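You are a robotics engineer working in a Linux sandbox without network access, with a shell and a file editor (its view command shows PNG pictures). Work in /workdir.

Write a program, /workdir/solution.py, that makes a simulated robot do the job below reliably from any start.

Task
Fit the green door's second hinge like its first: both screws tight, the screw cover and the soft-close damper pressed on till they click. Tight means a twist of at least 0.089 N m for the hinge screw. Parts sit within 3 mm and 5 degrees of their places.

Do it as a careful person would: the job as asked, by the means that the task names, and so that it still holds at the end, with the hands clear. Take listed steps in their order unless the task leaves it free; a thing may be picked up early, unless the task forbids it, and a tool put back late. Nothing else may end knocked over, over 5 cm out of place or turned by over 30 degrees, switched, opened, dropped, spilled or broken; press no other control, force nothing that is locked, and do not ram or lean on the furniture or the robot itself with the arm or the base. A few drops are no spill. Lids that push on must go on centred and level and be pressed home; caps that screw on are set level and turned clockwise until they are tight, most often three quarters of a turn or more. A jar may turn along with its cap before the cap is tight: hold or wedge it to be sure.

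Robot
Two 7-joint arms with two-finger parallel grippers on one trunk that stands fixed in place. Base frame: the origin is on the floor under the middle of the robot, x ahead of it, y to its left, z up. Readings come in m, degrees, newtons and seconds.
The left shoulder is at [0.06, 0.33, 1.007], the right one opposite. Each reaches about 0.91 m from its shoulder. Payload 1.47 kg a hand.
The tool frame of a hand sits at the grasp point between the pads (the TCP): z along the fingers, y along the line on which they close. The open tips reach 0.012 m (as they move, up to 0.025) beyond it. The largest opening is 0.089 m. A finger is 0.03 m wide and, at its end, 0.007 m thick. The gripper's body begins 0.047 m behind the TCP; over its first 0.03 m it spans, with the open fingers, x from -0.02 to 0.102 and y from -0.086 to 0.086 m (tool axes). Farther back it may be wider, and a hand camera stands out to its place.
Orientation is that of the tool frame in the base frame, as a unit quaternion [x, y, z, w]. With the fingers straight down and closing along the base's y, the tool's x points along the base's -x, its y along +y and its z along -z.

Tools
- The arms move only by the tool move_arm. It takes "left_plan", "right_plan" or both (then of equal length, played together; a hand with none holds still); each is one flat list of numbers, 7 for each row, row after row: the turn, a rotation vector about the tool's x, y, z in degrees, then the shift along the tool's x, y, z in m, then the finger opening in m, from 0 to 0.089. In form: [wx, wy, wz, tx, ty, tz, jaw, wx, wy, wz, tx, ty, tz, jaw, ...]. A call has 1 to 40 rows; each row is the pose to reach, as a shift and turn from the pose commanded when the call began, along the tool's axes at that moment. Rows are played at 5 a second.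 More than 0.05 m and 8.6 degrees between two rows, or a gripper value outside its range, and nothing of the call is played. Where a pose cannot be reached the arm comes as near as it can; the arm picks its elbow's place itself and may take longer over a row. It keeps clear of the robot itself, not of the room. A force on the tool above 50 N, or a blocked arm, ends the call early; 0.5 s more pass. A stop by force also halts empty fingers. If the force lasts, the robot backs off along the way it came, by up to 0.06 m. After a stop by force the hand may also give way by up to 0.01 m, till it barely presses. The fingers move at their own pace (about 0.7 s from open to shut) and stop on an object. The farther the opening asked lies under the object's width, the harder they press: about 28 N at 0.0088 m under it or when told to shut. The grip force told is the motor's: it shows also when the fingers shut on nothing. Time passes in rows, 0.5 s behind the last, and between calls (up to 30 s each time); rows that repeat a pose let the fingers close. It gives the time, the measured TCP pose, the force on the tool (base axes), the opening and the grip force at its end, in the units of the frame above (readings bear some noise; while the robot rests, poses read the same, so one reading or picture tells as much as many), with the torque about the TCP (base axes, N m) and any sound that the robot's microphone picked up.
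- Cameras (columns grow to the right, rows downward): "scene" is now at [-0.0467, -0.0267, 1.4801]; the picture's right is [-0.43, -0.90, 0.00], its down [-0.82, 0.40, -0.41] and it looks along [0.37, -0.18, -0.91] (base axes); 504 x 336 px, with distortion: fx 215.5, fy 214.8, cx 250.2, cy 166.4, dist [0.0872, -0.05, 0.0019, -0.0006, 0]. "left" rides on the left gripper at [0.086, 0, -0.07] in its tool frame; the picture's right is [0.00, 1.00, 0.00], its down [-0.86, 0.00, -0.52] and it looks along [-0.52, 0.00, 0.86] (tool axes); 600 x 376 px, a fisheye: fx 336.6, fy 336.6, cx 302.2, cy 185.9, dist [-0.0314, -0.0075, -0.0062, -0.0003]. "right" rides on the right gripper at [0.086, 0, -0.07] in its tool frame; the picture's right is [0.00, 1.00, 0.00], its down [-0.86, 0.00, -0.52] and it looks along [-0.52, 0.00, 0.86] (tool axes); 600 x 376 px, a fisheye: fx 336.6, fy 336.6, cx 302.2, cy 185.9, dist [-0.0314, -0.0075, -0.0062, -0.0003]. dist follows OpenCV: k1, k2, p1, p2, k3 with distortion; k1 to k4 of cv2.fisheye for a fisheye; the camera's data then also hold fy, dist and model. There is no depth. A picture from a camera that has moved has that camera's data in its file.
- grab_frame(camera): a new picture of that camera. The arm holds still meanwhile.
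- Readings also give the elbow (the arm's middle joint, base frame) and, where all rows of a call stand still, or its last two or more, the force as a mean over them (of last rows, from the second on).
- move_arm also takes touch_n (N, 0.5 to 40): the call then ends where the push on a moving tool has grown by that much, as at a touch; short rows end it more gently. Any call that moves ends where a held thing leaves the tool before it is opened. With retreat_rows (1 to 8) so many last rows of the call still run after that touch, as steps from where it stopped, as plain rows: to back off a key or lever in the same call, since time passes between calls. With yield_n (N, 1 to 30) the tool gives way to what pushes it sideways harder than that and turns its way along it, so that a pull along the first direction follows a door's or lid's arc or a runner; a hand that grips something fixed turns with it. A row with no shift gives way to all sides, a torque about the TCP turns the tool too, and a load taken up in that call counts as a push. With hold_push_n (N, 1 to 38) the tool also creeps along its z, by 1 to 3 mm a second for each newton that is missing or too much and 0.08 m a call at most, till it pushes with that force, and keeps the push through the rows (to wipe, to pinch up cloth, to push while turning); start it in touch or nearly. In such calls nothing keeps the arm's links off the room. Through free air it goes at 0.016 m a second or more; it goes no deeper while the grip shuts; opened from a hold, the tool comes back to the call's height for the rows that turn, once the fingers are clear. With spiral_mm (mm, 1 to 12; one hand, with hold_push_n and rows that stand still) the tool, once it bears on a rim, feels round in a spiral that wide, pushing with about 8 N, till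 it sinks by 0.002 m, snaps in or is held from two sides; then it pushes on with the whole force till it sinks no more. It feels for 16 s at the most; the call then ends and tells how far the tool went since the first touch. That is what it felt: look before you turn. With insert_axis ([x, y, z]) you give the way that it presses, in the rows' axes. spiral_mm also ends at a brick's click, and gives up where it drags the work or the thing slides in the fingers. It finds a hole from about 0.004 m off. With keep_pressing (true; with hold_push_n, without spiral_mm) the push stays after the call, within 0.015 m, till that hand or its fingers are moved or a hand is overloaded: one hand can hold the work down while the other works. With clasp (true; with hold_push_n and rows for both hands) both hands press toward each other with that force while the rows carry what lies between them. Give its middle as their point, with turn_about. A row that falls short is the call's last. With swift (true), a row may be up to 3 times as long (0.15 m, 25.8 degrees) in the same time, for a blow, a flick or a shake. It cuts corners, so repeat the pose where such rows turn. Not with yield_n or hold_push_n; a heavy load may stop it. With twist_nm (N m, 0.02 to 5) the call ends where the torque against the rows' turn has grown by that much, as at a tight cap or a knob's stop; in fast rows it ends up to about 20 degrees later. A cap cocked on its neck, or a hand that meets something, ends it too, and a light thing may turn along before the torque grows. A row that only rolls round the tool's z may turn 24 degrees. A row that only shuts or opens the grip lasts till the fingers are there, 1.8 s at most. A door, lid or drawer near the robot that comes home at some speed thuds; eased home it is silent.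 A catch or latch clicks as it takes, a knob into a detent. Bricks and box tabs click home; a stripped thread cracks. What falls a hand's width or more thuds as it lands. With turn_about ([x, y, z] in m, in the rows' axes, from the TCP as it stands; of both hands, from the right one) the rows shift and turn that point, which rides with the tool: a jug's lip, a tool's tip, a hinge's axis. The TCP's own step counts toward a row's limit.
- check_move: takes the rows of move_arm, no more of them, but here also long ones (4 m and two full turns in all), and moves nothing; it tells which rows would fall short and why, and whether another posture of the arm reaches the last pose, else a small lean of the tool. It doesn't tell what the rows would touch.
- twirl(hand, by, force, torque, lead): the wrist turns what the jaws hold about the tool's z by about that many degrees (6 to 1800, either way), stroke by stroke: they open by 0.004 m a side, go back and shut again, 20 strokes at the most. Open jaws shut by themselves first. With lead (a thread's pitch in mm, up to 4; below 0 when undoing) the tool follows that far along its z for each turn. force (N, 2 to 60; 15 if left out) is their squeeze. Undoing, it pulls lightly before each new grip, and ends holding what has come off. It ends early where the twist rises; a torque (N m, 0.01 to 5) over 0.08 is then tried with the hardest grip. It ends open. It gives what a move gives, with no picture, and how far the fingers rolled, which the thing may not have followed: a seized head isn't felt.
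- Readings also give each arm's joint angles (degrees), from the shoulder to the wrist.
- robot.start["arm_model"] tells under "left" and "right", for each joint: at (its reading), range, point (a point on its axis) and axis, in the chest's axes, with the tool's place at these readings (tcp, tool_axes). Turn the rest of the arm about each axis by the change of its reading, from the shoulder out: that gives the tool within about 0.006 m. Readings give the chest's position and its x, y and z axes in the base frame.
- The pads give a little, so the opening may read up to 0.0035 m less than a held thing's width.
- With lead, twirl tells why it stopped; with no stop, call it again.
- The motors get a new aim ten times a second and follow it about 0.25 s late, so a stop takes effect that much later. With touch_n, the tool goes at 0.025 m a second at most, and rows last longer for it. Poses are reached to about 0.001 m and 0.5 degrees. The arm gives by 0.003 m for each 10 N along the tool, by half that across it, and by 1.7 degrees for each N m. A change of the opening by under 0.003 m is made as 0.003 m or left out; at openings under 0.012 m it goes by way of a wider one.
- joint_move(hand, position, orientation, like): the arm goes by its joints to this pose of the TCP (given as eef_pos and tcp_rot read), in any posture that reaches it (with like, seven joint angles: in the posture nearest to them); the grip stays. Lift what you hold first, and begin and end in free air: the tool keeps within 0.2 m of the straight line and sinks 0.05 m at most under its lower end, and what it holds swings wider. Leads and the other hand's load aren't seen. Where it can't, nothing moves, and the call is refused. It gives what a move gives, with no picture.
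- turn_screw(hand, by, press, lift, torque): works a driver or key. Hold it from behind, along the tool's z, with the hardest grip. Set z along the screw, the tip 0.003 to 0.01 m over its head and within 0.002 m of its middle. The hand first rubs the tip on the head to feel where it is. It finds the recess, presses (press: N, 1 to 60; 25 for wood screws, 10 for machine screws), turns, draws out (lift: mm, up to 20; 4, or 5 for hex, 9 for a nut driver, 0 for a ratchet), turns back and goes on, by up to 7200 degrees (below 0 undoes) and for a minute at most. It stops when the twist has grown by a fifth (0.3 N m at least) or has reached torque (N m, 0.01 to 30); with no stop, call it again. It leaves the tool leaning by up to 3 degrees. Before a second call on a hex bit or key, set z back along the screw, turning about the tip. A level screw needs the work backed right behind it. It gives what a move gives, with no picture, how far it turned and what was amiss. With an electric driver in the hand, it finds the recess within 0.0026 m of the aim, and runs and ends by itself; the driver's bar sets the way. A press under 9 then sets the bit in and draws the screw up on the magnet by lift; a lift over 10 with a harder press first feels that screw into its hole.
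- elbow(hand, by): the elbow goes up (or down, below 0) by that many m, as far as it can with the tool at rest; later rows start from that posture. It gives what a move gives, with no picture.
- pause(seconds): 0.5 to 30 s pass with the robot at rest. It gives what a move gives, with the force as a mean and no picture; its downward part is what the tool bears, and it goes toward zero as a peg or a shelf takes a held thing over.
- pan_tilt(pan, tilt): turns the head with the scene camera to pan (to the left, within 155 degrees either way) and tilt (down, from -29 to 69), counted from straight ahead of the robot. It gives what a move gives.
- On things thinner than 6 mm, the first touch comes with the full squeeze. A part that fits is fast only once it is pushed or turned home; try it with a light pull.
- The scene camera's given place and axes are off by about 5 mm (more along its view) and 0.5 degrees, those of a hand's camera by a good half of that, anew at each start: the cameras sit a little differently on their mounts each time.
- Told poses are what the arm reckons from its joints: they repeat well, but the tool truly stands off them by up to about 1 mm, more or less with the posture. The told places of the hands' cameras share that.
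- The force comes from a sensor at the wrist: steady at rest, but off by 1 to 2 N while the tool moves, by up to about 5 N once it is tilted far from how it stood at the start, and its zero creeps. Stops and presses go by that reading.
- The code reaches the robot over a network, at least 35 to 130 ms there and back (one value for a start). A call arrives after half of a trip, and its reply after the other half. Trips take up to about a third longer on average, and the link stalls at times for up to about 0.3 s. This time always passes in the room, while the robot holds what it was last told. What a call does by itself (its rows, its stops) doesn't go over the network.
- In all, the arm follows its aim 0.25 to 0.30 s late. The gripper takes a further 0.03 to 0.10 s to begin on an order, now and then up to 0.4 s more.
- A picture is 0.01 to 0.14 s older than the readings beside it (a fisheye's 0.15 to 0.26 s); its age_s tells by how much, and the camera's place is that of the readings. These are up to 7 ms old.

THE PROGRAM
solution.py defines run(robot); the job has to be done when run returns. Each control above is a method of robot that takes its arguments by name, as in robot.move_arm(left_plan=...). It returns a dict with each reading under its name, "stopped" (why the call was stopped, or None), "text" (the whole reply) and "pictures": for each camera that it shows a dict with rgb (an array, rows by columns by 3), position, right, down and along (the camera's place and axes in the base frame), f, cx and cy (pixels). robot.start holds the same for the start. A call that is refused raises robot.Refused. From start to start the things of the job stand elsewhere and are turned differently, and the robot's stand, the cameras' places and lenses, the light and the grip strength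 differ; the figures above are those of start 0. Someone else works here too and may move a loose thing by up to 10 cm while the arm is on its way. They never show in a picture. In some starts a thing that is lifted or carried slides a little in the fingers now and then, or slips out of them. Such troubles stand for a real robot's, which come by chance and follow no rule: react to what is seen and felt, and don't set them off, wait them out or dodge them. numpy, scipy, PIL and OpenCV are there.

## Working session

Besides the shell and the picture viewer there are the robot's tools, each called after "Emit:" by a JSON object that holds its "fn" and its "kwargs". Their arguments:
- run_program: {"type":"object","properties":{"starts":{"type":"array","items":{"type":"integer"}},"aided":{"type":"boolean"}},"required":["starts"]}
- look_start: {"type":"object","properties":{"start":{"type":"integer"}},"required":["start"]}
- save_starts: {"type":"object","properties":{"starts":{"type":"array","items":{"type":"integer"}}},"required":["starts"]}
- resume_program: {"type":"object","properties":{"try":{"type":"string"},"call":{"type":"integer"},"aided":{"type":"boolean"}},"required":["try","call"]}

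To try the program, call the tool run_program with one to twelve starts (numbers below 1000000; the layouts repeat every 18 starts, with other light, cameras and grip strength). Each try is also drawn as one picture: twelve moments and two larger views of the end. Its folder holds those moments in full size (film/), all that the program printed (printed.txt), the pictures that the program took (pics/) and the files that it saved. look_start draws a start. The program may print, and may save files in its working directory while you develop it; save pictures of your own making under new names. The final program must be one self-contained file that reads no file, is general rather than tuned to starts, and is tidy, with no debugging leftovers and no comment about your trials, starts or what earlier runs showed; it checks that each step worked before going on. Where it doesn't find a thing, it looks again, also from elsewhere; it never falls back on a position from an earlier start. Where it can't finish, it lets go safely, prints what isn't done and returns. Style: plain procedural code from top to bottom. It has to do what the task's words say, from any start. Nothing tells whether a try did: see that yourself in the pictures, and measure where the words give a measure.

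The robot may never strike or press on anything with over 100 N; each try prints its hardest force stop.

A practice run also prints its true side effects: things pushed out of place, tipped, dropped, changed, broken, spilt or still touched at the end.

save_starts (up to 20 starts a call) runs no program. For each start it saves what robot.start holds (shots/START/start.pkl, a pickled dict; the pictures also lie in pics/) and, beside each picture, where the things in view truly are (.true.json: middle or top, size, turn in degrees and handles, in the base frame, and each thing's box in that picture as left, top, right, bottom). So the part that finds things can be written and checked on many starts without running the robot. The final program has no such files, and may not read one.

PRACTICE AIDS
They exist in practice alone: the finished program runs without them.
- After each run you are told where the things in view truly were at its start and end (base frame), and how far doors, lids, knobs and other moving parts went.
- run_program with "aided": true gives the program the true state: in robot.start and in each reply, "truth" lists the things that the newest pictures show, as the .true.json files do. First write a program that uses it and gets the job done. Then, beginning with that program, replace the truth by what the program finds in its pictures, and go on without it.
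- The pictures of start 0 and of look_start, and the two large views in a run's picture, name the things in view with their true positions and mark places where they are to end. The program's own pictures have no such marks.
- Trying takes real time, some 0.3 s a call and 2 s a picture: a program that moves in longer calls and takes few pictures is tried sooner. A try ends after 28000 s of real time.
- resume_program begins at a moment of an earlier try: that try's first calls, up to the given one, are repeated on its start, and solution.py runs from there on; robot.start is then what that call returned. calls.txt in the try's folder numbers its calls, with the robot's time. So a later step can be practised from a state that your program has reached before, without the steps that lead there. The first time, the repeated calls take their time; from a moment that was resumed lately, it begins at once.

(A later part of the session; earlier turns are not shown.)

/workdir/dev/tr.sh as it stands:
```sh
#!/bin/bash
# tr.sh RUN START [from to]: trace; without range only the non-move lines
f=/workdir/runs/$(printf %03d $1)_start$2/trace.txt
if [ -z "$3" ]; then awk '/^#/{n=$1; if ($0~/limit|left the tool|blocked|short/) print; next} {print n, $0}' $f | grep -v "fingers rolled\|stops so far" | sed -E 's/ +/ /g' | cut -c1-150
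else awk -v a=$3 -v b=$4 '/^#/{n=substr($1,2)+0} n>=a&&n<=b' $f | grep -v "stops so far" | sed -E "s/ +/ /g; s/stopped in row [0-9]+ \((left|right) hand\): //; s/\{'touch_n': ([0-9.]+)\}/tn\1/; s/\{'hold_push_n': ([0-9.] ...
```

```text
Done: the hinge is fitted.
== end at call 512 t 1041.3

start 21: the program ran to its end; ended at 709 s after 326 calls; force stops 0; side effects: none; picture: runs/045_start21/film.png
truly, at the start (base frame, m): loose cup hinge middle [0.366, -0.144, 0.752], turned 63.0 degrees; hinge screw middle [0.336, 0.002, 0.743], turned -111.0 degrees; hinge screw middle [0.273, -0.189, 0.743], turned -140.0 degrees; hinge screw cover middle [0.437, -0.282, 0.745], turned 85.0 degrees; soft-close damper middle [0.309, 0.193, 0.751], turned -53.0 degrees; electric cross screwdriver middle [0.512, -0.252, 0.899], turned -95.0 degrees; way bar (green end pushed in: it drives in; red: o middle [0.507, -0.252, 0.848], slid to 0.005 (shut -0.005, open 0.005); electric cross screwdriver shaft middle [0.513, -0.252, 0.795], turned to 0.0 degrees (shut 0.0, open 360.0); tool block middle [0.513, -0.253, 0.775], turned -95.0 degrees; hinge leaflet middle [0.707, -0.018, 0.873], turned -91.0 degrees; handover label middle [0.433, 0.335, 0.8], turned -90.0 degrees; label feeder middle [0.474, 0.335, 0.77], turned -90.0 degrees; manifold leaflet middle [0.936, -0.355, 0.873], turned 90.0 degrees
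truly, at the end (base frame, m): loose cup hinge middle [0.388, -0.055, 0.767], turned -90.0 degrees; hinge screw middle [0.424, -0.078, 0.76], turned 115.0 degrees; hinge screw middle [0.424, -0.033, 0.76], turned -162.0 degrees; hinge screw cover middle [0.424, -0.055, 0.769], turned 90.0 degrees; soft-close damper middle [0.38, -0.055, 0.785], turned -90.0 degrees; handover box middle [0.357, 0.61, 0.741], turned -90.0 degrees; handover box right outer wall middle [0.357, 0.497, 0.741], turned to -0.0 degrees (shut 90.0, open 0.0); handover box back wall middle [0.438, 0.61, 0.741], turned to -0.0 degrees (shut 90.0, open 0.0); handover box right back ear middle [0.437, 0.507, 0.741], turned to 0.0 degrees (shut 90.0, open 0.0); handover box right wall top middle [0.357, 0.464, 0.741], turned to -0.0 degrees (shut 90.0, open 0.0); handover box front wall middle [0.276, 0.61, 0.741], turned to 0.0 degrees (shut 90.0, open 0.0); handover box right front ear middle [0.278, 0.508, 0.741], turned to -0.0 degrees (shut 90.0, open 0.0); handover box right inner wall middle [0.357, 0.432, 0.741], turned to -0.0 degrees (shut 90.0, open 0.0); handover label middle [0.433, 0.335, 0.8], turned -90.0 degrees; handover box right lid wing middle [0.518, 0.516, 0.741], turned to 0.0 degrees (shut 90.0, open 0.0); handover box lid middle [0.518, 0.61, 0.741], turned to -0.0 degrees (shut 90.0, open 0.0)
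truly, parts that move: way bar (green end pushed in: it drives in; red: o slides from -5 (shut) to 5 (open) mm: 5 at the start, 5 to 5 on the way, 5 at the end; electric cross screwdriver shaft turns from 0 (shut) to 360 (open) degrees: 0 at the start, -2869.4 to 0 on the way, -2869.4 at the end; handover box right outer wall turns from 90 (shut) to 0 (open) degrees: -0 at the start, -0 to -0 on the way, -0 at the end; handover box back wall turns from 90 (shut) to 0 (open) degrees: -0 at the start, -0 to -0 on the way, -0 at the end; handover box right back ear turns from 90 (shut) to 0 (open) degrees: 0 at the start, 0 to 0 on the way, 0 at the end; handover box right wall top turns from 90 (shut) to 0 (open) degrees: -0 at the start, -0 to -0 on the way, -0 at the end; handover box front wall turns from 90 (shut) to 0 (open) degrees: 0 at the start, 0 to 0 on the way, 0 at the end; handover box right front ear turns from 90 (shut) to 0 (open) degrees: -0 at the start, -0 to -0 on the way, -0 at the end
start the second screw: the second screw has slipped in the left hand
Done: the hinge is fitted.
== end at call 326 t 709.1

start 22: the program ran to its end; ended at 1434 s after 723 calls; force stops 0; side effects: none; picture: runs/045_start22/film.png
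truly, at the start (base frame, m): loose cup hinge middle [0.289, -0.24, 0.752], turned 145.0 degrees; hinge screw middle [0.358, -0.037, 0.743], turned 112.0 degrees; hinge screw middle [0.319, -0.027, 0.744], turned -3.0 degrees; hinge screw cover middle [0.231, -0.118, 0.745], turned 104.0 degrees; soft-close damper middle [0.32, 0.157, 0.751], turned 51.0 degrees; electric cross screwdriver middle [0.485, -0.224, 0.899], turned -103.0 degrees; way bar (green end pushed in: it drives in; red: o middle [0.48, -0.223, 0.848], slid to 0.005 (shut -0.005, open 0.005); handover label middle [0.433, 0.335, 0.8], turned -90.0 degrees; electric cross screwdriver shaft middle [0.486, -0.224, 0.795], turned to 0.0 degrees (shut 0.0, open 360.0); tool block middle [0.486, -0.224, 0.775], turned -103.0 degrees; label feeder middle [0.474, 0.335, 0.77], turned -90.0 degrees; hinge leaflet middle [0.709, -0.015, 0.873], turned -90.0 degrees; handover box right inner wall middle [0.357, 0.432, 0.741], turned to -0.0 degrees (shut 90.0, open 0.0); handover box right wall top middle [0.357, 0.464, 0.741], turned to -0.0 degrees (shut 90.0, open 0.0)
truly, at the end (base frame, m): loose cup hinge middle [0.388, -0.055, 0.767], turned -91.0 degrees; hinge screw middle [0.424, -0.078, 0.767], turned 101.0 degrees; hinge screw middle [0.431, -0.03, 0.766], turned -66.0 degrees; hinge screw cover middle [0.231, -0.118, 0.745], turned 104.0 degrees; soft-close damper middle [0.32, 0.157, 0.751], turned 51.0 degrees; handover box middle [0.357, 0.61, 0.741], turned -90.0 degrees; handover box right outer wall middle [0.357, 0.497, 0.741], turned to -0.0 degrees (shut 90.0, open 0.0); handover box back wall middle [0.438, 0.61, 0.741], turned to -0.0 degrees (shut 90.0, open 0.0); handover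 box right back ear middle [0.437, 0.507, 0.741], turned to 0.0 degrees (shut 90.0, open 0.0); handover box right wall top middle [0.357, 0.464, 0.741], turned to -0.0 degrees (shut 90.0, open 0.0); handover box front wall middle [0.276, 0.61, 0.741], turned to 0.0 degrees (shut 90.0, open 0.0); handover box right front ear middle [0.278, 0.508, 0.741], turned to -0.0 degrees (shut 90.0, open 0.0); handover box right inner wall middle [0.357, 0.432, 0.741], turned to -0.0 degrees (shut 90.0, open 0.0); handover label middle [0.433, 0.335, 0.8], turned -90.0 degrees; handover box right lid wing middle [0.518, 0.516, 0.741], turned to 0.0 degrees (shut 90.0, open 0.0); handover box lid middle [0.518, 0.61, 0.741], turned to -0.0 degrees (shut 90.0, open 0.0)
truly, parts that move: way bar (green end pushed in: it drives in; red: o slides from -5 (shut) to 5 (open) mm: 5 at the start, 5 to 5 on the way, 5 at the end; electric cross screwdriver shaft turns from 0 (shut) to 360 (open) degrees: 0 at the start, 0 to 0 on the way, 0 at the end; handover box right inner wall turns from 90 (shut) to 0 (open) degrees: -0 at the start, -0 to -0 on the way, -0 at the end; handover box right wall top turns from 90 (shut) to 0 (open) degrees: -0 at the start, -0 to -0 on the way, -0 at the end; handover box right outer wall turns from 90 (shut) to 0 (open) degrees: -0 at the start, -0 to -0 on the way, -0 at the end; handover box back wall turns from 90 (shut) to 0 (open) degrees: -0 at the start, -0 to -0 on the way, -0 at the end; handover box right back ear turns from 90 (shut) to 0 (open) degrees: 0 at the start, 0 to 0 on the way, 0 at the end; handover box front wall turns from 90 (shut) to 0 (open) degrees: 0 at the start, 0 to 0 on the way, 0 at the end
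start the second screw: the second screw has slipped in the right hand
start the second screw: not to be seen: second screw
start the second screw: the fingers did not get the second screw
start the second screw: the fingers did not get the second screw
start the second screw: the fingers did not get the second screw
start the second screw: the fingers did not get the second screw
Not done: start the second screw; tighten the first screw; tighten the second screw; put the driver back; press the cover on; press the damper on; look the hinge over
== end at call 723 t 1434.2

start 23: the program ran to its end; ended at 719 s after 339 calls; force stops 0; side effects: none; picture: runs/045_start23/film.png
truly, at the start (base frame, m): loose cup hinge middle [0.303, -0.267, 0.752], turned 162.0 degrees; hinge screw middle [0.239, 0.169, 0.743], turned 148.0 degrees; hinge screw middle [0.319, -0.014, 0.743], turned -162.0 degrees; hinge screw cover middle [0.272, 0.161, 0.745], turned -168.0 degrees; soft-close damper middle [0.263, -0.032, 0.751], turned 106.0 degrees; electric cross screwdriver middle [0.501, -0.256, 0.899], turned -91.0 degrees; way bar (green end pushed in: it drives in; red: o middle [0.496, -0.256, 0.848], slid to 0.005 (shut -0.005, open 0.005); electric cross screwdriver shaft middle [0.502, -0.256, 0.795], turned to 0.0 degrees (shut 0.0, open 360.0); tool block middle [0.502, -0.256, 0.775], turned -91.0 degrees; handover label middle [0.433, 0.335, 0.8], turned -90.0 degrees; label feeder middle [0.474, 0.335, 0.77], turned -90.0 degrees; hinge leaflet middle [0.707, -0.02, 0.873], turned -90.0 degrees; handover box right inner wall middle [0.357, 0.432, 0.741], turned to -0.0 degrees (shut 90.0, open 0.0)
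truly, at the end (base frame, m): loose cup hinge middle [0.388, -0.055, 0.767], turned -91.0 degrees; hinge screw cover middle [0.424, -0.056, 0.769], turned 89.0 degrees; soft-close damper middle [0.38, -0.054, 0.785], turned -91.0 degrees; handover box middle [0.357, 0.61, 0.741], turned -90.0 degrees; handover box right outer wall middle [0.357, 0.497, 0.741], turned to -0.0 degrees (shut 90.0, open 0.0); handover box back wall middle [0.438, 0.61, 0.741], turned to -0.0 degrees (shut 90.0, open 0.0); handover box right back ear middle [0.437, 0.507, 0.741], turned to 0.0 degrees (shut 90.0, open 0.0); handover box right wall top middle [0.357, 0.464, 0.741], turned to -0.0 degrees (shut 90.0, open 0.0); handover box front wall middle [0.276, 0.61, 0.741], turned to 0.0 degrees (shut 90.0, open 0.0); handover box right front ear middle [0.278, 0.508, 0.741], turned to -0.0 degrees (shut 90.0, open 0.0); handover box right inner wall middle [0.357, 0.432, 0.741], turned to -0.0 degrees (shut 90.0, open 0.0); handover label middle [0.433, 0.335, 0.8], turned -90.0 degrees; handover box right lid wing middle [0.518, 0.516, 0.741], turned to 0.0 degrees (shut 90.0, open 0.0); handover box lid middle [0.518, 0.61, 0.741], turned to -0.0 degrees (shut 90.0, open 0.0); handover box left back ear middle [0.437, 0.712, 0.741], turned to 0.0 degrees (shut 90.0, open 0.0); handover box left outer wall middle [0.357, 0.723, 0.741], turned to -0.0 degrees (shut 90.0, open 0.0)
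truly, parts that move: way bar (green end pushed in: it drives in; red: o slides from -5 (shut) to 5 (open) mm: 5 at the start, 5 to 5 on the way, 5 at the end; electric cross screwdriver shaft turns from 0 (shut) to 360 (open) degrees: 0 at the start, -2833.2 to 0 on the way, -2831 at the end; handover box right inner wall turns from 90 (shut) to 0 (open) degrees: -0 at the start, -0 to -0 on the way, -0 at the end; handover box right outer wall turns from 90 (shut) to 0 (open) degrees: -0 at the start, -0 to -0 on the way, -0 at the end; handover box back wall turns from 90 (shut) to 0 (open) degrees: -0 at the start, -0 to -0 on the way, -0 at the end; handover box right back ear turns from 90 (shut) to 0 (open) degrees: 0 at the start, 0 to 0 on the way, 0 at the end; handover box right wall top turns from 90 (shut) to 0 (open) degrees: -0 at the start, -0 to -0 on the way, -0 at the end; handover box front wall turns from 90 (shut) to 0 (open) degrees: 0 at the start, 0 to 0 on the way, 0 at the end
lay the parts out: the first screw has slipped in the right hand
Done: the hinge is fitted.
== end at call 339 t 719.0

start 24: the program ran to its end; ended at 1116 s after 537 calls; force stops 0; side effects: none; picture: runs/045_start24/film.png
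truly, at the start (base frame, m): loose cup hinge middle [0.298, 0.009, 0.752], turned 114.0 degrees; hinge screw middle [0.247, -0.176, 0.743], turned 164.0 degrees; hinge screw middle [0.373, -0.15, 0.743], turned 120.0 degrees; hinge screw cover middle [0.331, -0.138, 0.745], turned -79.0 degrees; soft-close damper middle [0.299, 0.165, 0.751], turned 159.0 degrees; electric cross screwdriver middle [0.544, -0.22, 0.899], turned -81.0 degrees; way bar (green end pushed in: it drives in; red: o middle [0.539, -0.221, 0.848], slid to 0.005 (shut -0.005, open 0.005); handover label middle [0.433, 0.335, 0.8], turned -90.0 degrees; electric cross screwdriver shaft middle [0.545, -0.22, 0.795], turned to 0.0 degrees (shut 0.0, open 360.0); tool block middle [0.545, -0.22, 0.775], turned -81.0 degrees; label feeder middle [0.474, 0.335, 0.77], turned -90.0 degrees; hinge leaflet middle [0.705, 0.034, 0.873], turned -91.0 degrees; handover box right inner wall middle [0.357, 0.432, 0.741], turned to -0.0 degrees (shut 90.0, open 0.0); handover box right wall top middle [0.357, 0.464, 0.741], turned to -0.0 degrees (shut 90.0, open 0.0); handover box right outer wall middle [0.357, 0.497, 0.741], turned to -0.0 degrees (shut 90.0, open 0.0); handover box right back ear middle [0.437, 0.507, 0.741], turned to 0.0 degrees (shut 90.0, open 0.0)
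truly, at the end (base frame, m): loose cup hinge middle [0.388, -0.055, 0.767], turned -90.0 degrees; hinge screw cover middle [0.424, -0.055, 0.769], turned -90.0 degrees; soft-close damper middle [0.38, -0.055, 0.785], turned -90.0 degrees; handover box middle [0.357, 0.61, 0.741], turned -90.0 degrees; handover box right outer wall middle [0.357, 0.497, 0.741], turned to -0.0 degrees (shut 90.0, open 0.0); handover box back wall middle [0.438, 0.61, 0.741], turned to -0.0 degrees (shut 90.0, open 0.0); handover box right back ear middle [0.437, 0.507, 0.741], turned to 0.0 degrees (shut 90.0, open 0.0); handover box right wall top middle [0.357, 0.464, 0.741], turned to -0.0 degrees (shut 90.0, open 0.0); handover box front wall middle [0.276, 0.61, 0.741], turned to 0.0 degrees (shut 90.0, open 0.0); handover box right front ear middle [0.278, 0.508, 0.741], turned to -0.0 degrees (shut 90.0, open 0.0); handover box right inner wall middle [0.357, 0.432, 0.741], turned to -0.0 degrees (shut 90.0, open 0.0); handover label middle [0.433, 0.335, 0.8], turned -90.0 degrees; handover box right lid wing middle [0.518, 0.516, 0.741], turned to 0.0 degrees (shut 90.0, open 0.0); handover box lid middle [0.518, 0.61, 0.741], turned to -0.0 degrees (shut 90.0, open 0.0); handover box left back ear middle [0.437, 0.712, 0.741], turned to 0.0 degrees (shut 90.0, open 0.0); handover box left outer wall middle [0.357, 0.723, 0.741], turned to -0.0 degrees (shut 90.0, open 0.0)
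truly, parts that move: way bar (green end pushed in: it drives in; red: o slides from -5 (shut) to 5 (open) mm: 5 at the start, 5 to 5 on the way, 5 at the end; electric cross screwdriver shaft turns from 0 (shut) to 360 (open) degrees: 0 at the start, -2891.2 to 0 on the way, -2889.2 at the end; handover box right inner wall turns from 90 (shut) to 0 (open) degrees: -0 at the start, -0 to -0 on the way, -0 at the end; handover box right wall top turns from 90 (shut) to 0 (open) degrees: -0 at the start, -0 to -0 on the way, -0 at the end; handover box right outer wall turns from 90 (shut) to 0 (open) degrees: -0 at the start, -0 to -0 on the way, -0 at the end; handover box right back ear turns from 90 (shut) to 0 (open) degrees: 0 at the start, 0 to 0 on the way, 0 at the end; handover box back wall turns from 90 (shut) to 0 (open) degrees: -0 at the start, -0 to -0 on the way, -0 at the end; handover box front wall turns from 90 (shut) to 0 (open) degrees: 0 at the start, 0 to 0 on the way, 0 at the end
lay the parts out: the second screw has slipped in the left hand
start the first screw: the first screw has slipped in the left hand
start the second screw: the second screw has slipped in the right hand
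start the second screw: the second screw has slipped in the right hand
Done: the hinge is fitted.
== end at call 537 t 1116.2

start 25: the program ran to its end; ended at 555 s after 259 calls; force stops 0; side effects: none; picture: runs/045_start25/film.png
truly, at the start (base frame, m): loose cup hinge middle [0.347, -0.121, 0.752], turned 171.0 degrees; hinge screw middle [0.293, -0.227, 0.743], turned -138.0 degrees; hinge screw middle [0.235, -0.194, 0.743], turned 170.0 degrees; hinge screw cover middle [0.312, -0.026, 0.745], turned 7.0 degrees; soft-close damper middle [0.306, 0.21, 0.751], turned -168.0 degrees; electric cross screwdriver middle [0.536, -0.245, 0.899], turned -100.0 degrees; way bar (green end pushed in: it drives in; red: o middle [0.531, -0.244, 0.848], slid to 0.005 (shut -0.005, open 0.005); electric cross screwdriver shaft middle [0.537, -0.245, 0.795], turned to 0.0 degrees (shut 0.0, open 360.0); tool block middle [0.537, -0.245, 0.775], turned -100.0 degrees; handover label middle [0.433, 0.335, 0.8], turned -90.0 degrees; label feeder middle [0.474, 0.335, 0.77], turned -90.0 degrees; hinge leaflet middle [0.71, -0.012, 0.873], turned -89.0 degrees
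truly, at the end (base frame, m): loose cup hinge middle [0.388, -0.055, 0.767], turned -90.0 degrees; hinge screw cover middle [0.424, -0.055, 0.769], turned -90.0 degrees; soft-close damper middle [0.38, -0.055, 0.785], turned -90.0 degrees; handover box middle [0.357, 0.61, 0.741], turned -90.0 degrees; handover box right outer wall middle [0.357, 0.497, 0.741], turned to -0.0 degrees (shut 90.0, open 0.0); handover box right back ear middle [0.437, 0.507, 0.741], turned to 0.0 degrees (shut 90.0, open 0.0); handover box back wall middle [0.438, 0.61, 0.741], turned to -0.0 degrees (shut 90.0, open 0.0); handover box right wall top middle [0.357, 0.464, 0.741], turned to -0.0 degrees (shut 90.0, open 0.0); handover box right front ear middle [0.278, 0.508, 0.741], turned to -0.0 degrees (shut 90.0, open 0.0); handover box front wall middle [0.276, 0.61, 0.741], turned to 0.0 degrees (shut 90.0, open 0.0); handover box right inner wall middle [0.357, 0.432, 0.741], turned to -0.0 degrees (shut 90.0, open 0.0); handover label middle [0.433, 0.335, 0.8], turned -90.0 degrees; handover box right lid wing middle [0.518, 0.516, 0.741], turned to 0.0 degrees (shut 90.0, open 0.0); handover box lid middle [0.518, 0.61, 0.741], turned to -0.0 degrees (shut 90.0, open 0.0); handover box left back ear middle [0.437, 0.712, 0.741], turned to 0.0 degrees (shut 90.0, open 0.0); handover box left outer wall middle [0.357, 0.723, 0.741], turned to -0.0 degrees (shut 90.0, open 0.0)
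truly, parts that move: way bar (green end pushed in: it drives in; red: o slides from -5 (shut) to 5 (open) mm: 5 at the start, 5 to 5 on the way, 5 at the end; electric cross screwdriver shaft turns from 0 (shut) to 360 (open) degrees: 0 at the start, -2858.9 to 0 on the way, -2858.9 at the end; handover box right outer wall turns from 90 (shut) to 0 (open) degrees: -0 at the start, -0 to -0 on the way, -0 at the end; handover box back wall turns from 90 (shut) to 0 (open) degrees: -0 at the start, -0 to -0 on the way, -0 at the end; handover box right back ear turns from 90 (shut) to 0 (open) degrees: 0 at the start, 0 to 0 on the way, 0 at the end; handover box right wall top turns from 90 (shut) to 0 (open) degrees: -0 at the start, -0 to -0 on the way, -0 at the end; handover box right front ear turns from 90 (shut) to 0 (open) degrees: -0 at the start, -0 to -0 on the way, -0 at the end; handover box front wall turns from 90 (shut) to 0 (open) degrees: 0 at the start, 0 to 0 on the way, 0 at the end
Done: the hinge is fitted.
== end at call 259 t 554.6

start 28: the program ran to its end; ended at 634 s after 288 calls; force stops 0; side effects: none; picture: runs/045_start28/film.png
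truly, at the start (base frame, m): loose cup hinge middle [0.389, -0.245, 0.762], turned -69.0 degrees; hinge screw middle [0.254, -0.003, 0.743], turned -122.0 degrees; hinge screw middle [0.318, 0.108, 0.743], turned 80.0 degrees; hinge screw cover middle [0.329, 0.013, 0.745], turned -113.0 degrees; soft-close damper middle [0.319, 0.166, 0.751], turned -50.0 degrees; electric cross screwdriver middle [0.505, -0.26, 0.899], turned -92.0 degrees; way bar (green end pushed in: it drives in; red: o middle [0.5, -0.26, 0.848], slid to 0.005 (shut -0.005, open 0.005); electric cross screwdriver shaft middle [0.505, -0.26, 0.795], turned to 0.0 degrees (shut 0.0, open 360.0); tool block middle [0.506, -0.26, 0.775], turned -92.0 degrees; handover label middle [0.433, 0.335, 0.8], turned -90.0 degrees; label feeder middle [0.474, 0.335, 0.77], turned -90.0 degrees; hinge leaflet middle [0.709, -0.015, 0.873], turned -90.0 degrees; handover box right inner wall middle [0.357, 0.432, 0.741], turned to -0.0 degrees (shut 90.0, open 0.0); handover box right wall top middle [0.357, 0.464, 0.741], turned to -0.0 degrees (shut 90.0, open 0.0); handover box right outer wall middle [0.357, 0.497, 0.741], turned to -0.0 degrees (shut 90.0, open 0.0); handover box right back ear middle [0.437, 0.507, 0.741], turned to 0.0 degrees (shut 90.0, open 0.0)
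truly, at the end (base frame, m): loose cup hinge middle [0.388, -0.055, 0.767], turned -92.0 degrees; hinge screw middle [0.424, -0.033, 0.76], turned 135.0 degrees; hinge screw middle [0.424, -0.078, 0.76], turned -167.0 degrees; hinge screw cover middle [0.424, -0.056, 0.769], turned -91.0 degrees; soft-close damper middle [0.38, -0.054, 0.785], turned -92.0 degrees; handover box middle [0.357, 0.61, 0.741], turned -90.0 degrees; handover box right outer wall middle [0.357, 0.497, 0.741], turned to -0.0 degrees (shut 90.0, open 0.0); handover box right back ear middle [0.437, 0.507, 0.741], turned to 0.0 degrees (shut 90.0, open 0.0); handover box back wall middle [0.438, 0.61, 0.741], turned to -0.0 degrees (shut 90.0, open 0.0); handover box right wall top middle [0.357, 0.464, 0.741], turned to -0.0 degrees (shut 90.0, open 0.0); handover box right front ear middle [0.278, 0.508, 0.741], turned to -0.0 degrees (shut 90.0, open 0.0); handover box front wall middle [0.276, 0.61, 0.741], turned to 0.0 degrees (shut 90.0, open 0.0); handover box right inner wall middle [0.357, 0.432, 0.741], turned to -0.0 degrees (shut 90.0, open 0.0); handover label middle [0.433, 0.335, 0.8], turned -90.0 degrees; handover box right lid wing middle [0.518, 0.516, 0.741], turned to 0.0 degrees (shut 90.0, open 0.0); handover box lid middle [0.518, 0.61, 0.741], turned to -0.0 degrees (shut 90.0, open 0.0)
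truly, parts that move: way bar (green end pushed in: it drives in; red: o slides from -5 (shut) to 5 (open) mm: 5 at the start, 5 to 5 on the way, 5 at the end; electric cross screwdriver shaft turns from 0 (shut) to 360 (open) degrees: 0 at the start, -2857.6 to 0 on the way, -2857.6 at the end; handover box right inner wall turns from 90 (shut) to 0 (open) degrees: -0 at the start, -0 to -0 on the way, -0 at the end; handover box right wall top turns from 90 (shut) to 0 (open) degrees: -0 at the start, -0 to -0 on the way, -0 at the end; handover box right outer wall turns from 90 (shut) to 0 (open) degrees: -0 at the start, -0 to -0 on the way, -0 at the end; handover box right back ear turns from 90 (shut) to 0 (open) degrees: 0 at the start, 0 to 0 on the way, 0 at the end; handover box back wall turns from 90 (shut) to 0 (open) degrees: -0 at the start, -0 to -0 on the way, -0 at the end; handover box front wall turns from 90 (shut) to 0 (open) degrees: 0 at the start, 0 to 0 on the way, 0 at the end
start the first screw: the first screw has slipped in the left hand
Done: the hinge is fitted.
== end at call 288 t 634.5

start 31: the program ran to its end; ended at 1024 s after 537 calls; force stops 0; side effects: none; picture: runs/045_start31/film.png
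truly, at the start (base frame, m): loose cup hinge middle [0.389, -0.151, 0.762], turned -99.0 degrees; hinge screw middle [0.296, -0.244, 0.743], turned 85.0 degrees; hinge screw middle [0.335, 0.098, 0.743], turned -130.0 degrees; hinge screw cover middle [0.355, -0.259, 0.745], turned -155.0 degrees; soft-close damper middle [0.273, 0.131, 0.751], turned -146.0 degrees; electric cross screwdriver middle [0.495, -0.189, 0.899], turned -86.0 degrees; way bar (green end pushed in: it drives in; red: o middle [0.491, -0.189, 0.848], slid to 0.005 (shut -0.005, open 0.005); electric cross screwdriver shaft middle [0.496, -0.189, 0.795], turned to 0.0 degrees (shut 0.0, open 360.0); tool block middle [0.496, -0.189, 0.775], turned -86.0 degrees; hinge leaflet middle [0.707, 0.023, 0.873], turned -92.0 degrees; handover label middle [0.433, 0.385, 0.8], turned -90.0 degrees
truly, at the end (base frame, m): loose cup hinge middle [0.388, -0.005, 0.767], turned -90.0 degrees; hinge screw cover middle [0.424, -0.005, 0.769], turned -90.0 degrees; soft-close damper middle [0.38, -0.005, 0.785], turned -90.0 degrees; handover label middle [0.433, 0.385, 0.8], turned -90.0 degrees; handover box right outer wall middle [0.357, 0.547, 0.741], turned to -0.0 degrees (shut 90.0, open 0.0); handover box right wall top middle [0.357, 0.514, 0.741], turned to -0.0 degrees (shut 90.0, open 0.0); handover box right back ear middle [0.437, 0.558, 0.741], turned to 0.0 degrees (shut 90.0, open 0.0); handover box right inner wall middle [0.357, 0.482, 0.741], turned to -0.0 degrees (shut 90.0, open 0.0); handover box middle [0.357, 0.66, 0.741], turned -90.0 degrees; handover box right front ear middle [0.277, 0.558, 0.741], turned to -0.0 degrees (shut 90.0, open 0.0); handover box back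 wall middle [0.438, 0.66, 0.741], turned to -0.0 degrees (shut 90.0, open 0.0); handover box right lid wing middle [0.518, 0.567, 0.741], turned to 0.0 degrees (shut 90.0, open 0.0); handover box front wall middle [0.276, 0.66, 0.741], turned to 0.0 degrees (shut 90.0, open 0.0); label feeder middle [0.473, 0.385, 0.77], turned -90.0 degrees; handover box lid middle [0.517, 0.66, 0.741], turned to -0.0 degrees (shut 90.0, open 0.0); handover box left back ear middle [0.437, 0.762, 0.741], turned to 0.0 degrees (shut 90.0, open 0.0)
truly, parts that move: way bar (green end pushed in: it drives in; red: o slides from -5 (shut) to 5 (open) mm: 5 at the start, 5 to 5 on the way, 5 at the end; electric cross screwdriver shaft turns from 0 (shut) to 360 (open) degrees: 0 at the start, -2893.6 to 0 on the way, -2891.3 at the end; handover box right outer wall turns from 90 (shut) to 0 (open) degrees: -0 at the start, -0 to -0 on the way, -0 at the end; handover box right wall top turns from 90 (shut) to 0 (open) degrees: -0 at the start, -0 to -0 on the way, -0 at the end; handover box right back ear turns from 90 (shut) to 0 (open) degrees: 0 at the start, 0 to 0 on the way, 0 at the end; handover box right inner wall turns from 90 (shut) to 0 (open) degrees: -0 at the start, -0 to -0 on the way, -0 at the end; handover box right front ear turns from 90 (shut) to 0 (open) degrees: -0 at the start, -0 to -0 on the way, -0 at the end; handover box back wall turns from 90 (shut) to 0 (open) degrees: -0 at the start, -0 to -0 on the way, -0 at the end
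start the first screw: the first screw does not take
Done: the hinge is fitted.
== end at call 537 t 1024.1

start 32: the program ran to its end; ended at 929 s after 495 calls; force stops 0; side effects: none; picture: runs/045_start32/film.png
truly, at the start (base frame, m): loose cup hinge middle [0.302, 0.0, 0.752], turned 156.0 degrees; hinge screw middle [0.375, 0.023, 0.743], turned 171.0 degrees; hinge screw middle [0.376, -0.172, 0.743], turned -154.0 degrees; hinge screw cover middle [0.278, -0.231, 0.745], turned 95.0 degrees; soft-close damper middle [0.323, 0.211, 0.751], turned -163.0 degrees; electric cross screwdriver middle [0.486, -0.247, 0.899], turned -105.0 degrees; handover label middle [0.433, 0.335, 0.8], turned -90.0 degrees; way bar (green end pushed in: it drives in; red: o middle [0.482, -0.246, 0.848], slid to 0.005 (shut -0.005, open 0.005); label feeder middle [0.474, 0.335, 0.77], turned -90.0 degrees; electric cross screwdriver shaft middle [0.487, -0.247, 0.795], turned to 0.0 degrees (shut 0.0, open 360.0); tool block middle [0.487, -0.247, 0.775], turned -105.0 degrees; hinge leaflet middle [0.709, -0.015, 0.873], turned -90.0 degrees; handover box right inner wall middle [0.357, 0.432, 0.741], turned to -0.0 degrees (shut 90.0, open 0.0); handover box right wall top middle [0.357, 0.464, 0.741], turned to -0.0 degrees (shut 90.0, open 0.0); handover box right outer wall middle [0.357, 0.497, 0.741], turned to -0.0 degrees (shut 90.0, open 0.0); handover box right back ear middle [0.437, 0.507, 0.741], turned to 0.0 degrees (shut 90.0, open 0.0)
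truly, at the end (base frame, m): loose cup hinge middle [0.388, -0.055, 0.767], turned -90.0 degrees; hinge screw cover middle [0.424, -0.056, 0.77], turned 90.0 degrees; soft-close damper middle [0.38, -0.055, 0.785], turned -90.0 degrees; handover box middle [0.357, 0.61, 0.741], turned -90.0 degrees; handover box right outer wall middle [0.357, 0.497, 0.741], turned to -0.0 degrees (shut 90.0, open 0.0); handover box right back ear middle [0.437, 0.507, 0.741], turned to 0.0 degrees (shut 90.0, open 0.0); handover box back wall middle [0.438, 0.61, 0.741], turned to -0.0 degrees (shut 90.0, open 0.0); handover box right wall top middle [0.357, 0.464, 0.741], turned to -0.0 degrees (shut 90.0, open 0.0); handover box right front ear middle [0.278, 0.508, 0.741], turned to -0.0 degrees (shut 90.0, open 0.0); handover box front wall middle [0.276, 0.61, 0.741], turned to 0.0 degrees (shut 90.0, open 0.0); handover box right inner wall middle [0.357, 0.432, 0.741], turned to -0.0 degrees (shut 90.0, open 0.0); handover label middle [0.433, 0.335, 0.8], turned -90.0 degrees; handover box right lid wing middle [0.518, 0.516, 0.741], turned to 0.0 degrees (shut 90.0, open 0.0); handover box lid middle [0.518, 0.61, 0.741], turned to -0.0 degrees (shut 90.0, open 0.0); handover box left back ear middle [0.437, 0.712, 0.741], turned to 0.0 degrees (shut 90.0, open 0.0); handover box left outer wall middle [0.357, 0.723, 0.741], turned to -0.0 degrees (shut 90.0, open 0.0)
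truly, parts that move: way bar (green end pushed in: it drives in; red: o slides from -5 (shut) to 5 (open) mm: 5 at the start, 5 to 5 on the way, 5 at the end; electric cross screwdriver shaft turns from 0 (shut) to 360 (open) degrees: 0 at the start, -2859.1 to 0 on the way, -2856.8 at the end; handover box right inner wall turns from 90 (shut) to 0 (open) degrees: -0 at the start, -0 to -0 on the way, -0 at the end; handover box right wall top turns from 90 (shut) to 0 (open) degrees: -0 at the start, -0 to -0 on the way, -0 at the end; handover box right outer wall turns from 90 (shut) to 0 (open) degrees: -0 at the start, -0 to -0 on the way, -0 at the end; handover box right back ear turns from 90 (shut) to 0 (open) degrees: 0 at the start, 0 to 0 on the way, 0 at the end; handover box back wall turns from 90 (shut) to 0 (open) degrees: -0 at the start, -0 to -0 on the way, -0 at the end; handover box right front ear turns from 90 (shut) to 0 (open) degrees: -0 at the start, -0 to -0 on the way, -0 at the end
start the first screw: the fingers did not get the first screw
Done: the hinge is fitted.
== end at call 495 t 929.1

start 34: the program ran to its end; ended at 722 s after 360 calls; force stops 0; side effects: none; picture: runs/045_start34/film.png
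truly, at the start (base frame, m): loose cup hinge middle [0.392, -0.088, 0.765], turned 63.0 degrees; hinge screw middle [0.355, 0.029, 0.743], turned -139.0 degrees; hinge screw middle [0.429, -0.226, 0.743], turned -136.0 degrees; hinge screw cover middle [0.333, -0.173, 0.745], turned -161.0 degrees; soft-close damper middle [0.286, 0.044, 0.751], turned -36.0 degrees; electric cross screwdriver middle [0.517, -0.231, 0.899], turned -83.0 degrees; way bar (green end pushed in: it drives in; red: o middle [0.513, -0.232, 0.848], slid to 0.005 (shut -0.005, open 0.005); electric cross screwdriver shaft middle [0.518, -0.231, 0.795], turned to 0.0 degrees (shut 0.0, open 360.0); tool block middle [0.518, -0.231, 0.775], turned -83.0 degrees; handover label middle [0.433, 0.335, 0.8], turned -90.0 degrees; label feeder middle [0.474, 0.335, 0.77], turned -90.0 degrees
truly, at the end (base frame, m): loose cup hinge middle [0.388, -0.055, 0.767], turned -91.0 degrees; hinge screw middle [0.424, -0.078, 0.76], turned -169.0 degrees; hinge screw middle [0.424, -0.033, 0.76], turned 140.0 degrees; hinge screw cover middle [0.424, -0.055, 0.769], turned 91.0 degrees; soft-close damper middle [0.38, -0.055, 0.785], turned -91.0 degrees; handover box middle [0.357, 0.61, 0.741], turned -90.0 degrees; handover box right outer wall middle [0.357, 0.497, 0.741], turned to -0.0 degrees (shut 90.0, open 0.0); handover box back wall middle [0.438, 0.61, 0.741], turned to -0.0 degrees (shut 90.0, open 0.0); handover box right back ear middle [0.437, 0.507, 0.741], turned to 0.0 degrees (shut 90.0, open 0.0); handover box right wall top middle [0.357, 0.464, 0.741], turned to -0.0 degrees (shut 90.0, open 0.0); handover box front wall middle [0.276, 0.61, 0.741], turned to 0.0 degrees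 (shut 90.0, open 0.0); handover box right front ear middle [0.278, 0.508, 0.741], turned to -0.0 degrees (shut 90.0, open 0.0); handover box right inner wall middle [0.357, 0.432, 0.741], turned to -0.0 degrees (shut 90.0, open 0.0); handover label middle [0.433, 0.335, 0.8], turned -90.0 degrees; handover box right lid wing middle [0.518, 0.516, 0.741], turned to 0.0 degrees (shut 90.0, open 0.0); handover box lid middle [0.518, 0.61, 0.741], turned to -0.0 degrees (shut 90.0, open 0.0)
truly, parts that move: way bar (green end pushed in: it drives in; red: o slides from -5 (shut) to 5 (open) mm: 5 at the start, 5 to 5 on the way, 5 at the end; electric cross screwdriver shaft turns from 0 (shut) to 360 (open) degrees: 0 at the start, -2867.4 to 0 on the way, -2867.4 at the end; handover box right outer wall turns from 90 (shut) to 0 (open) degrees: -0 at the start, -0 to -0 on the way, -0 at the end; handover box back wall turns from 90 (shut) to 0 (open) degrees: -0 at the start, -0 to -0 on the way, -0 at the end; handover box right back ear turns from 90 (shut) to 0 (open) degrees: 0 at the start, 0 to 0 on the way, 0 at the end; handover box right wall top turns from 90 (shut) to 0 (open) degrees: -0 at the start, -0 to -0 on the way, -0 at the end; handover box front wall turns from 90 (shut) to 0 (open) degrees: 0 at the start, 0 to 0 on the way, 0 at the end; handover box right front ear turns from 90 (shut) to 0 (open) degrees: -0 at the start, -0 to -0 on the way, -0 at the end
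seat the hinge: there is no room to take the hinge
Done: the hinge is fitted.
== end at call 360 t 722.3
```

```bash
cd /workdir; python3 dev/st.py 45 | cut -c1-520; dev/tr.sh 45 18 | tail -62 | cut -c1-130
```

```text
18 |0 |1 !there is no room to take the first screw! |1 !there is no room to take the second screw! |1 !there is no room to get at the second screw! |1 !there is no room to get at the second screw! |1 !there is no room to take the second screw! |1 !there is no room to take the second screw! |1 !there is no room to take the second screw! Not done ex 8
19 |0 |1 !the first screw has slipped in the right hand! |1 |2 pk1(0.6) |3 pk1(1.0) pull2.2 |4 !the second screw has slipped in the left hand! |4 pk1(1.1) pull5.8 |5 tip2.9 |6 tip3.0 |7 pk1(-0.5) |8 SPIRAL4.3 rest1.8 snap |9 rest2.2 snap |10 Done: th ex 9
20 |0 |1 |2 pk1(0.3) |3 pk1(0.5) pull2.6 |4 !the second screw has slipped in the right hand! |4 !the second screw has slipped in the left hand! |4 !the second screw has slipped in the right hand! |4 pk1(0.4) pull5.6 |5 tip2.9 |6 tip2.9 |7 pk1(-0.9) |8 rest2.7 snap |9 SPIRAL2.8 rest2.6 snap |10 Done: th ex 9
21 |0 |1 |2 pk1(0.0) |3 pk1(0.5) pull5.2 |4 !the second screw has slipped in the left hand! |4 pk1(0.2) pull5.6 |5 tip2.8 |6 tip2.6 |7 pk1(-0.3) |8 SPIRAL4.2 rest1.8 snap |9 rest1.9 snap |10 Done: th ex 8
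22 |0 |1 |2 pk4(1.0) |3 held(first 0.66 3.7) offered(0.3 0.30) pk8(0.5) pull2.6 |4 held(second 0.64 2.5) offered(0.35 0.35) pk3(3.0) !the second screw has slipped in the right hand! !not to be seen: second screw! |4 !the fingers did not get the second screw! |4 !the fingers did not get the second screw! |4 !the fingers did not get the second screw! |4 !the fingers did not get the second screw! Not done ex 8
23 |0 |1 !the first screw has slipped in the right hand! |1 |2 pk4(8.8) pk1(1.0) |3 offered(0.4 0.40) held(first 0.75 3.0) pk8(0.8) pull5.2 |4 pk1(0.8) pull2.8 |5 tip3.2 |6 tip3.3 |7 pk1(0.4) |8 SPIRAL4.3 rest1.6 snap |9 rest2.5 snap |10 Done: th ex 8
24 |0 |1 !the second screw has slipped in the left hand! |1 |2 pk1(0.5) |3 !the first screw has slipped in the left hand! |3 pk2(0.0) pull5.5 |4 !the second screw has slipped in the right hand! |4 held(second 0.65 2.6) !the second screw has slipped in the right hand! |4 pk1(0.3) pull5.2 |5 tip2.6 |6 tip2.3 |7 held(driver 0.61 2.5) pk1(1.7) |8 rest1.7 snap |9 rest2.4 snap |10 Done: th ex 8
25 |0 |1 |2 pk1(0.9) |3 pk1(0.3) pull5.6 |4 pk1(0.7) pull5.4 |5 tip3.4 |6 tip2.8 |7 pk1(-0.6) |8 rest2.6 snap |9 rest2.4 snap |10 Done: th ex 8
28 |0 |1 |2 pk1(0.6) |3 !the first screw has slipped in the left hand! |3 held(first 0.67 2.5) pk1(0.6) pull5.5 |4 held(second 0.64 2.5) pk1(0.8) pull5.2 |5 tip2.3 |6 held(driver 0.72 2.3) tip3.8 |7 pk1(-0.4) |8 SPIRAL4.0 snap rest0.3 |9 rest1.3 snap |10 Done: th ex 8
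31 |0 |1 |2 pk1(-0.2) |3 held(first 0.69 2.3) held(first 0.71 3.5) pk13(2.9) pk13(3.1) pk13(3.0) !the first screw does not take! |3 held(first 0.64 2.7) offered(0.38 0.38) held(first 0.69 3.6) pk1(0.6) pull5.5 |4 pk1(0.1) pull6.3 |5 tip2.5 |6 tip2.5 |7 pk1(0.6) |8 SPIRAL4.4 snap rest0.5 |9 rest2.6 snap |10 Done: th ex 8
32 |0 |1 |2 pk4(0.6) |3 held(first 0.59 2.9) !the fingers did not get the first screw! |3 pk1(0.3) pull2.9 |4 held(second 0.64 2.6) offered(0.41 0.41) held(second 0.73 3.7) pk13(3.1) pk13(3.2) pk8(0.6) pull5.6 |5 tip3.0 |6 tip3.3 |7 pk1(0.2) |8 SPIRAL4.1 rest1.6 snap |9 rest2.3 snap |10 Done: th ex 9
34 |0 |1 |2 !there is no room to take the hinge! |2 pk1(0.5) |3 pk1(0.4) pull2.7 |4 held(second 0.64 2.4) pk13(3.1) pk5(1.3) pull5.5 |5 tip3.3 |6 tip3.1 |7 pk2(0.2) |8 SPIRAL4.7 rest2.3 snap |9 rest2.5 snap |10 Done: th ex 8
#42 found cover 0.69 [274.24 -58.25 739.85 102.2 0.14 -0.07]
#42 found first screw 0.17 0.14 0.58 [ 353.29 -134.57 744.09 15.84 12.5 0. ]
#42 found second screw 0.17 0.14 0.54 0.35 [349.24 -63.89 744.09 -61.7 12.5 0. ]
#42 == step 1 lay the parts out at call 42
#47 first screw seen 0.6 [ 353.23 -134.45 744.1 18.06 12.5 0. ]
#49 first screw seen 0.05 [ 334.78 -137.89 744.09 -1.41 12.5 -0. ]
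#66 found first screw 0.0 0.11 0.07 0.47 0.36 [ 430.73 -162.79 744.09 -7.06 12.5 -0. ]
#71 first screw seen 0.65 [ 431.39 -163.49 744.09 -3.08 12.5 0. ]
#74 first screw seen 0.73 [ 431.05 -163.27 744.17 -5.79 12.5 0. ]
#74 lay the parts out: there is no room to take the first screw
#93 found hinge 0.61 0.15 0.13 0.13 0.13 0.13 0.08 [ 304.49 -212.23 755.92 73.76 -17.27 0.78]
#93 found damper 0.55 0.55 0.14 [ 286.01 67.44 740.99 -132.29 -0.36 0.05]
#93 found cover 0.64 [273.96 -58.11 740.01 102.34 0.24 0.01]
#93 found first screw 0.48 0.11 0.08 0.56 [349.17 -64.3 744.09 -62.61 12.5 0. ]
#93 found second screw 0.11 0.08 0.41 0.35 [ 430.86 -161.59 744.09 -0.58 12.5 0. ]
#127 found second screw 0.14 0.18 0.52 0.38 [ 431.51 -162.85 744.09 -0.66 12.5 -0. ]
#127 == step 1 lay the parts out at call 127
#131 first screw seen 0.61 [349.46 -64.47 744.09 -61.04 12.5 0. ]
#133 first screw seen 0.68 [349.42 -63.95 744.09 -61.9 12.5 0. ]
#147 second screw seen 0.74 [ 431.35 -163.42 744.15 -4.8 12.5 0. ]
#147 lay the parts out: there is no room to take the second screw
#166 found hinge 0.64 0.15 0.12 0.11 0.1 0.1 0.07 [ 305.07 -212.67 755.96 74.36 -17.8 -0.15]
#166 found damper 0.56 0.55 0.13 [ 286.04 67.69 740.6 -132.42 -0.4 0.22]
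#166 found cover 0.67 [273.98 -58.31 739.84 102.2 0.28 0.01]
#166 found first screw 0.55 0.1 0.09 0.47 0.55 [482.02 3.25 766.18 62.69 12.5 -0. ]
#166 found second screw 0.47 0.1 0.09 0.47 0.33 [ 430.05 -162.56 744.31 -10.31 12.5 0. ]
#166 == step 1 lay the parts out at call 166
#166 lay the parts out: there is no room to get at the second screw
#185 found hinge 0.6 0.15 0.13 0.11 0.11 0.1 0.08 [ 304.99 -212.54 755.88 74.26 -17.47 0.12]
#185 found damper 0.57 [ 286.07 67.74 740.97 -132.45 -0.48 0.34]
#185 found cover 0.59 [274.24 -57.71 739.87 102.11 0.34 0.05]
#185 found first screw 0.59 0.11 0.08 [482.82 3.92 766.09 65.89 12.5 0. ]
#185 found second screw 0.49 0.11 0.08 0.46 0.35 [ 430.75 -162.42 744.09 -9.04 12.5 0. ]
#185 == step 1 lay the parts out at call 185
#185 lay the parts out: there is no room to get at the second screw
#204 found hinge 0.64 0.15 0.14 0.12 0.11 0.1 0.07 [ 305.19 -212.56 756. 74.42 -18.03 0.11]
#204 found damper 0.56 [ 286.24 67.64 740.87 -132.61 -0.58 0.44]
#204 found cover 0.66 [274.12 -58.15 739.86 102.22 0.39 0.02]
#204 found first screw 0.58 0.12 0.08 [482.63 3.53 766.09 68.41 12.5 -0. ]
#204 found second screw 0.48 0.12 0.08 0.45 0.34 [ 430.33 -162.62 744.23 -6.19 12.5 0. ]
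#204 == step 1 lay the parts out at call 204
#209 second screw seen 0.68 [ 431.26 -163.53 744.09 -4.72 12.5 0. ]
#209 lay the parts out: there is no room to take the second screw
#228 found hinge 0.64 0.15 0.13 0.12 0.11 0.1 0.07 [ 304.8 -212.19 755.92 74.19 -17.6 0.17]
#228 found damper 0.56 [ 286.04 67.94 740.73 -132.15 -0.54 0.52]
#228 found cover 0.6 [274.01 -57.78 739.88 102.35 0.45 -0.04]
#228 found first screw 0.56 0.12 0.08 [482.4 4.41 766.09 74.57 12.5 -0. ]
#228 found second screw 0.5 0.12 0.08 0.51 0.36 [ 430.31 -162.64 744.09 -6.39 12.5 0. ]
#228 == step 1 lay the parts out at call 228
#233 second screw seen 0.63 [ 431.31 -163.59 744.09 -2.75 12.5 -0. ]
#237 second screw seen 0.75 [ 431.17 -163.55 744.13 -4.77 12.5 0. ]
#237 lay the parts out: there is no room to take the second screw
#256 found hinge 0.64 0.15 0.13 0.13 0.12 0.11 0.07 [ 304.94 -212.29 756.03 74.64 -18.09 -0.19]
#256 found damper 0.59 [ 286.08 67.42 741.4 -132.69 -0.62 0.38]
#256 found cover 0.74 [273.79 -57.98 740.35 102.31 0.55 -0.05]
#256 found first screw 0.56 0.11 0.09 [482.46 4.15 766.21 72.26 12.5 0. ]
#256 found second screw 0.49 0.11 0.09 0.46 0.36 [ 430.69 -162.3 744.21 -4.84 12.5 0. ]
#256 == step 1 lay the parts out at call 256
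#261 second screw seen 0.71 [ 430.99 -163.72 744.09 -4.86 12.5 0. ]
#261 lay the parts out: there is no room to take the second screw
#263 Not done: lay the parts out; seat the hinge; start the first screw; start the second screw; tighten the first screw; tighten 
#263 == end at call 263 t 677.0
```

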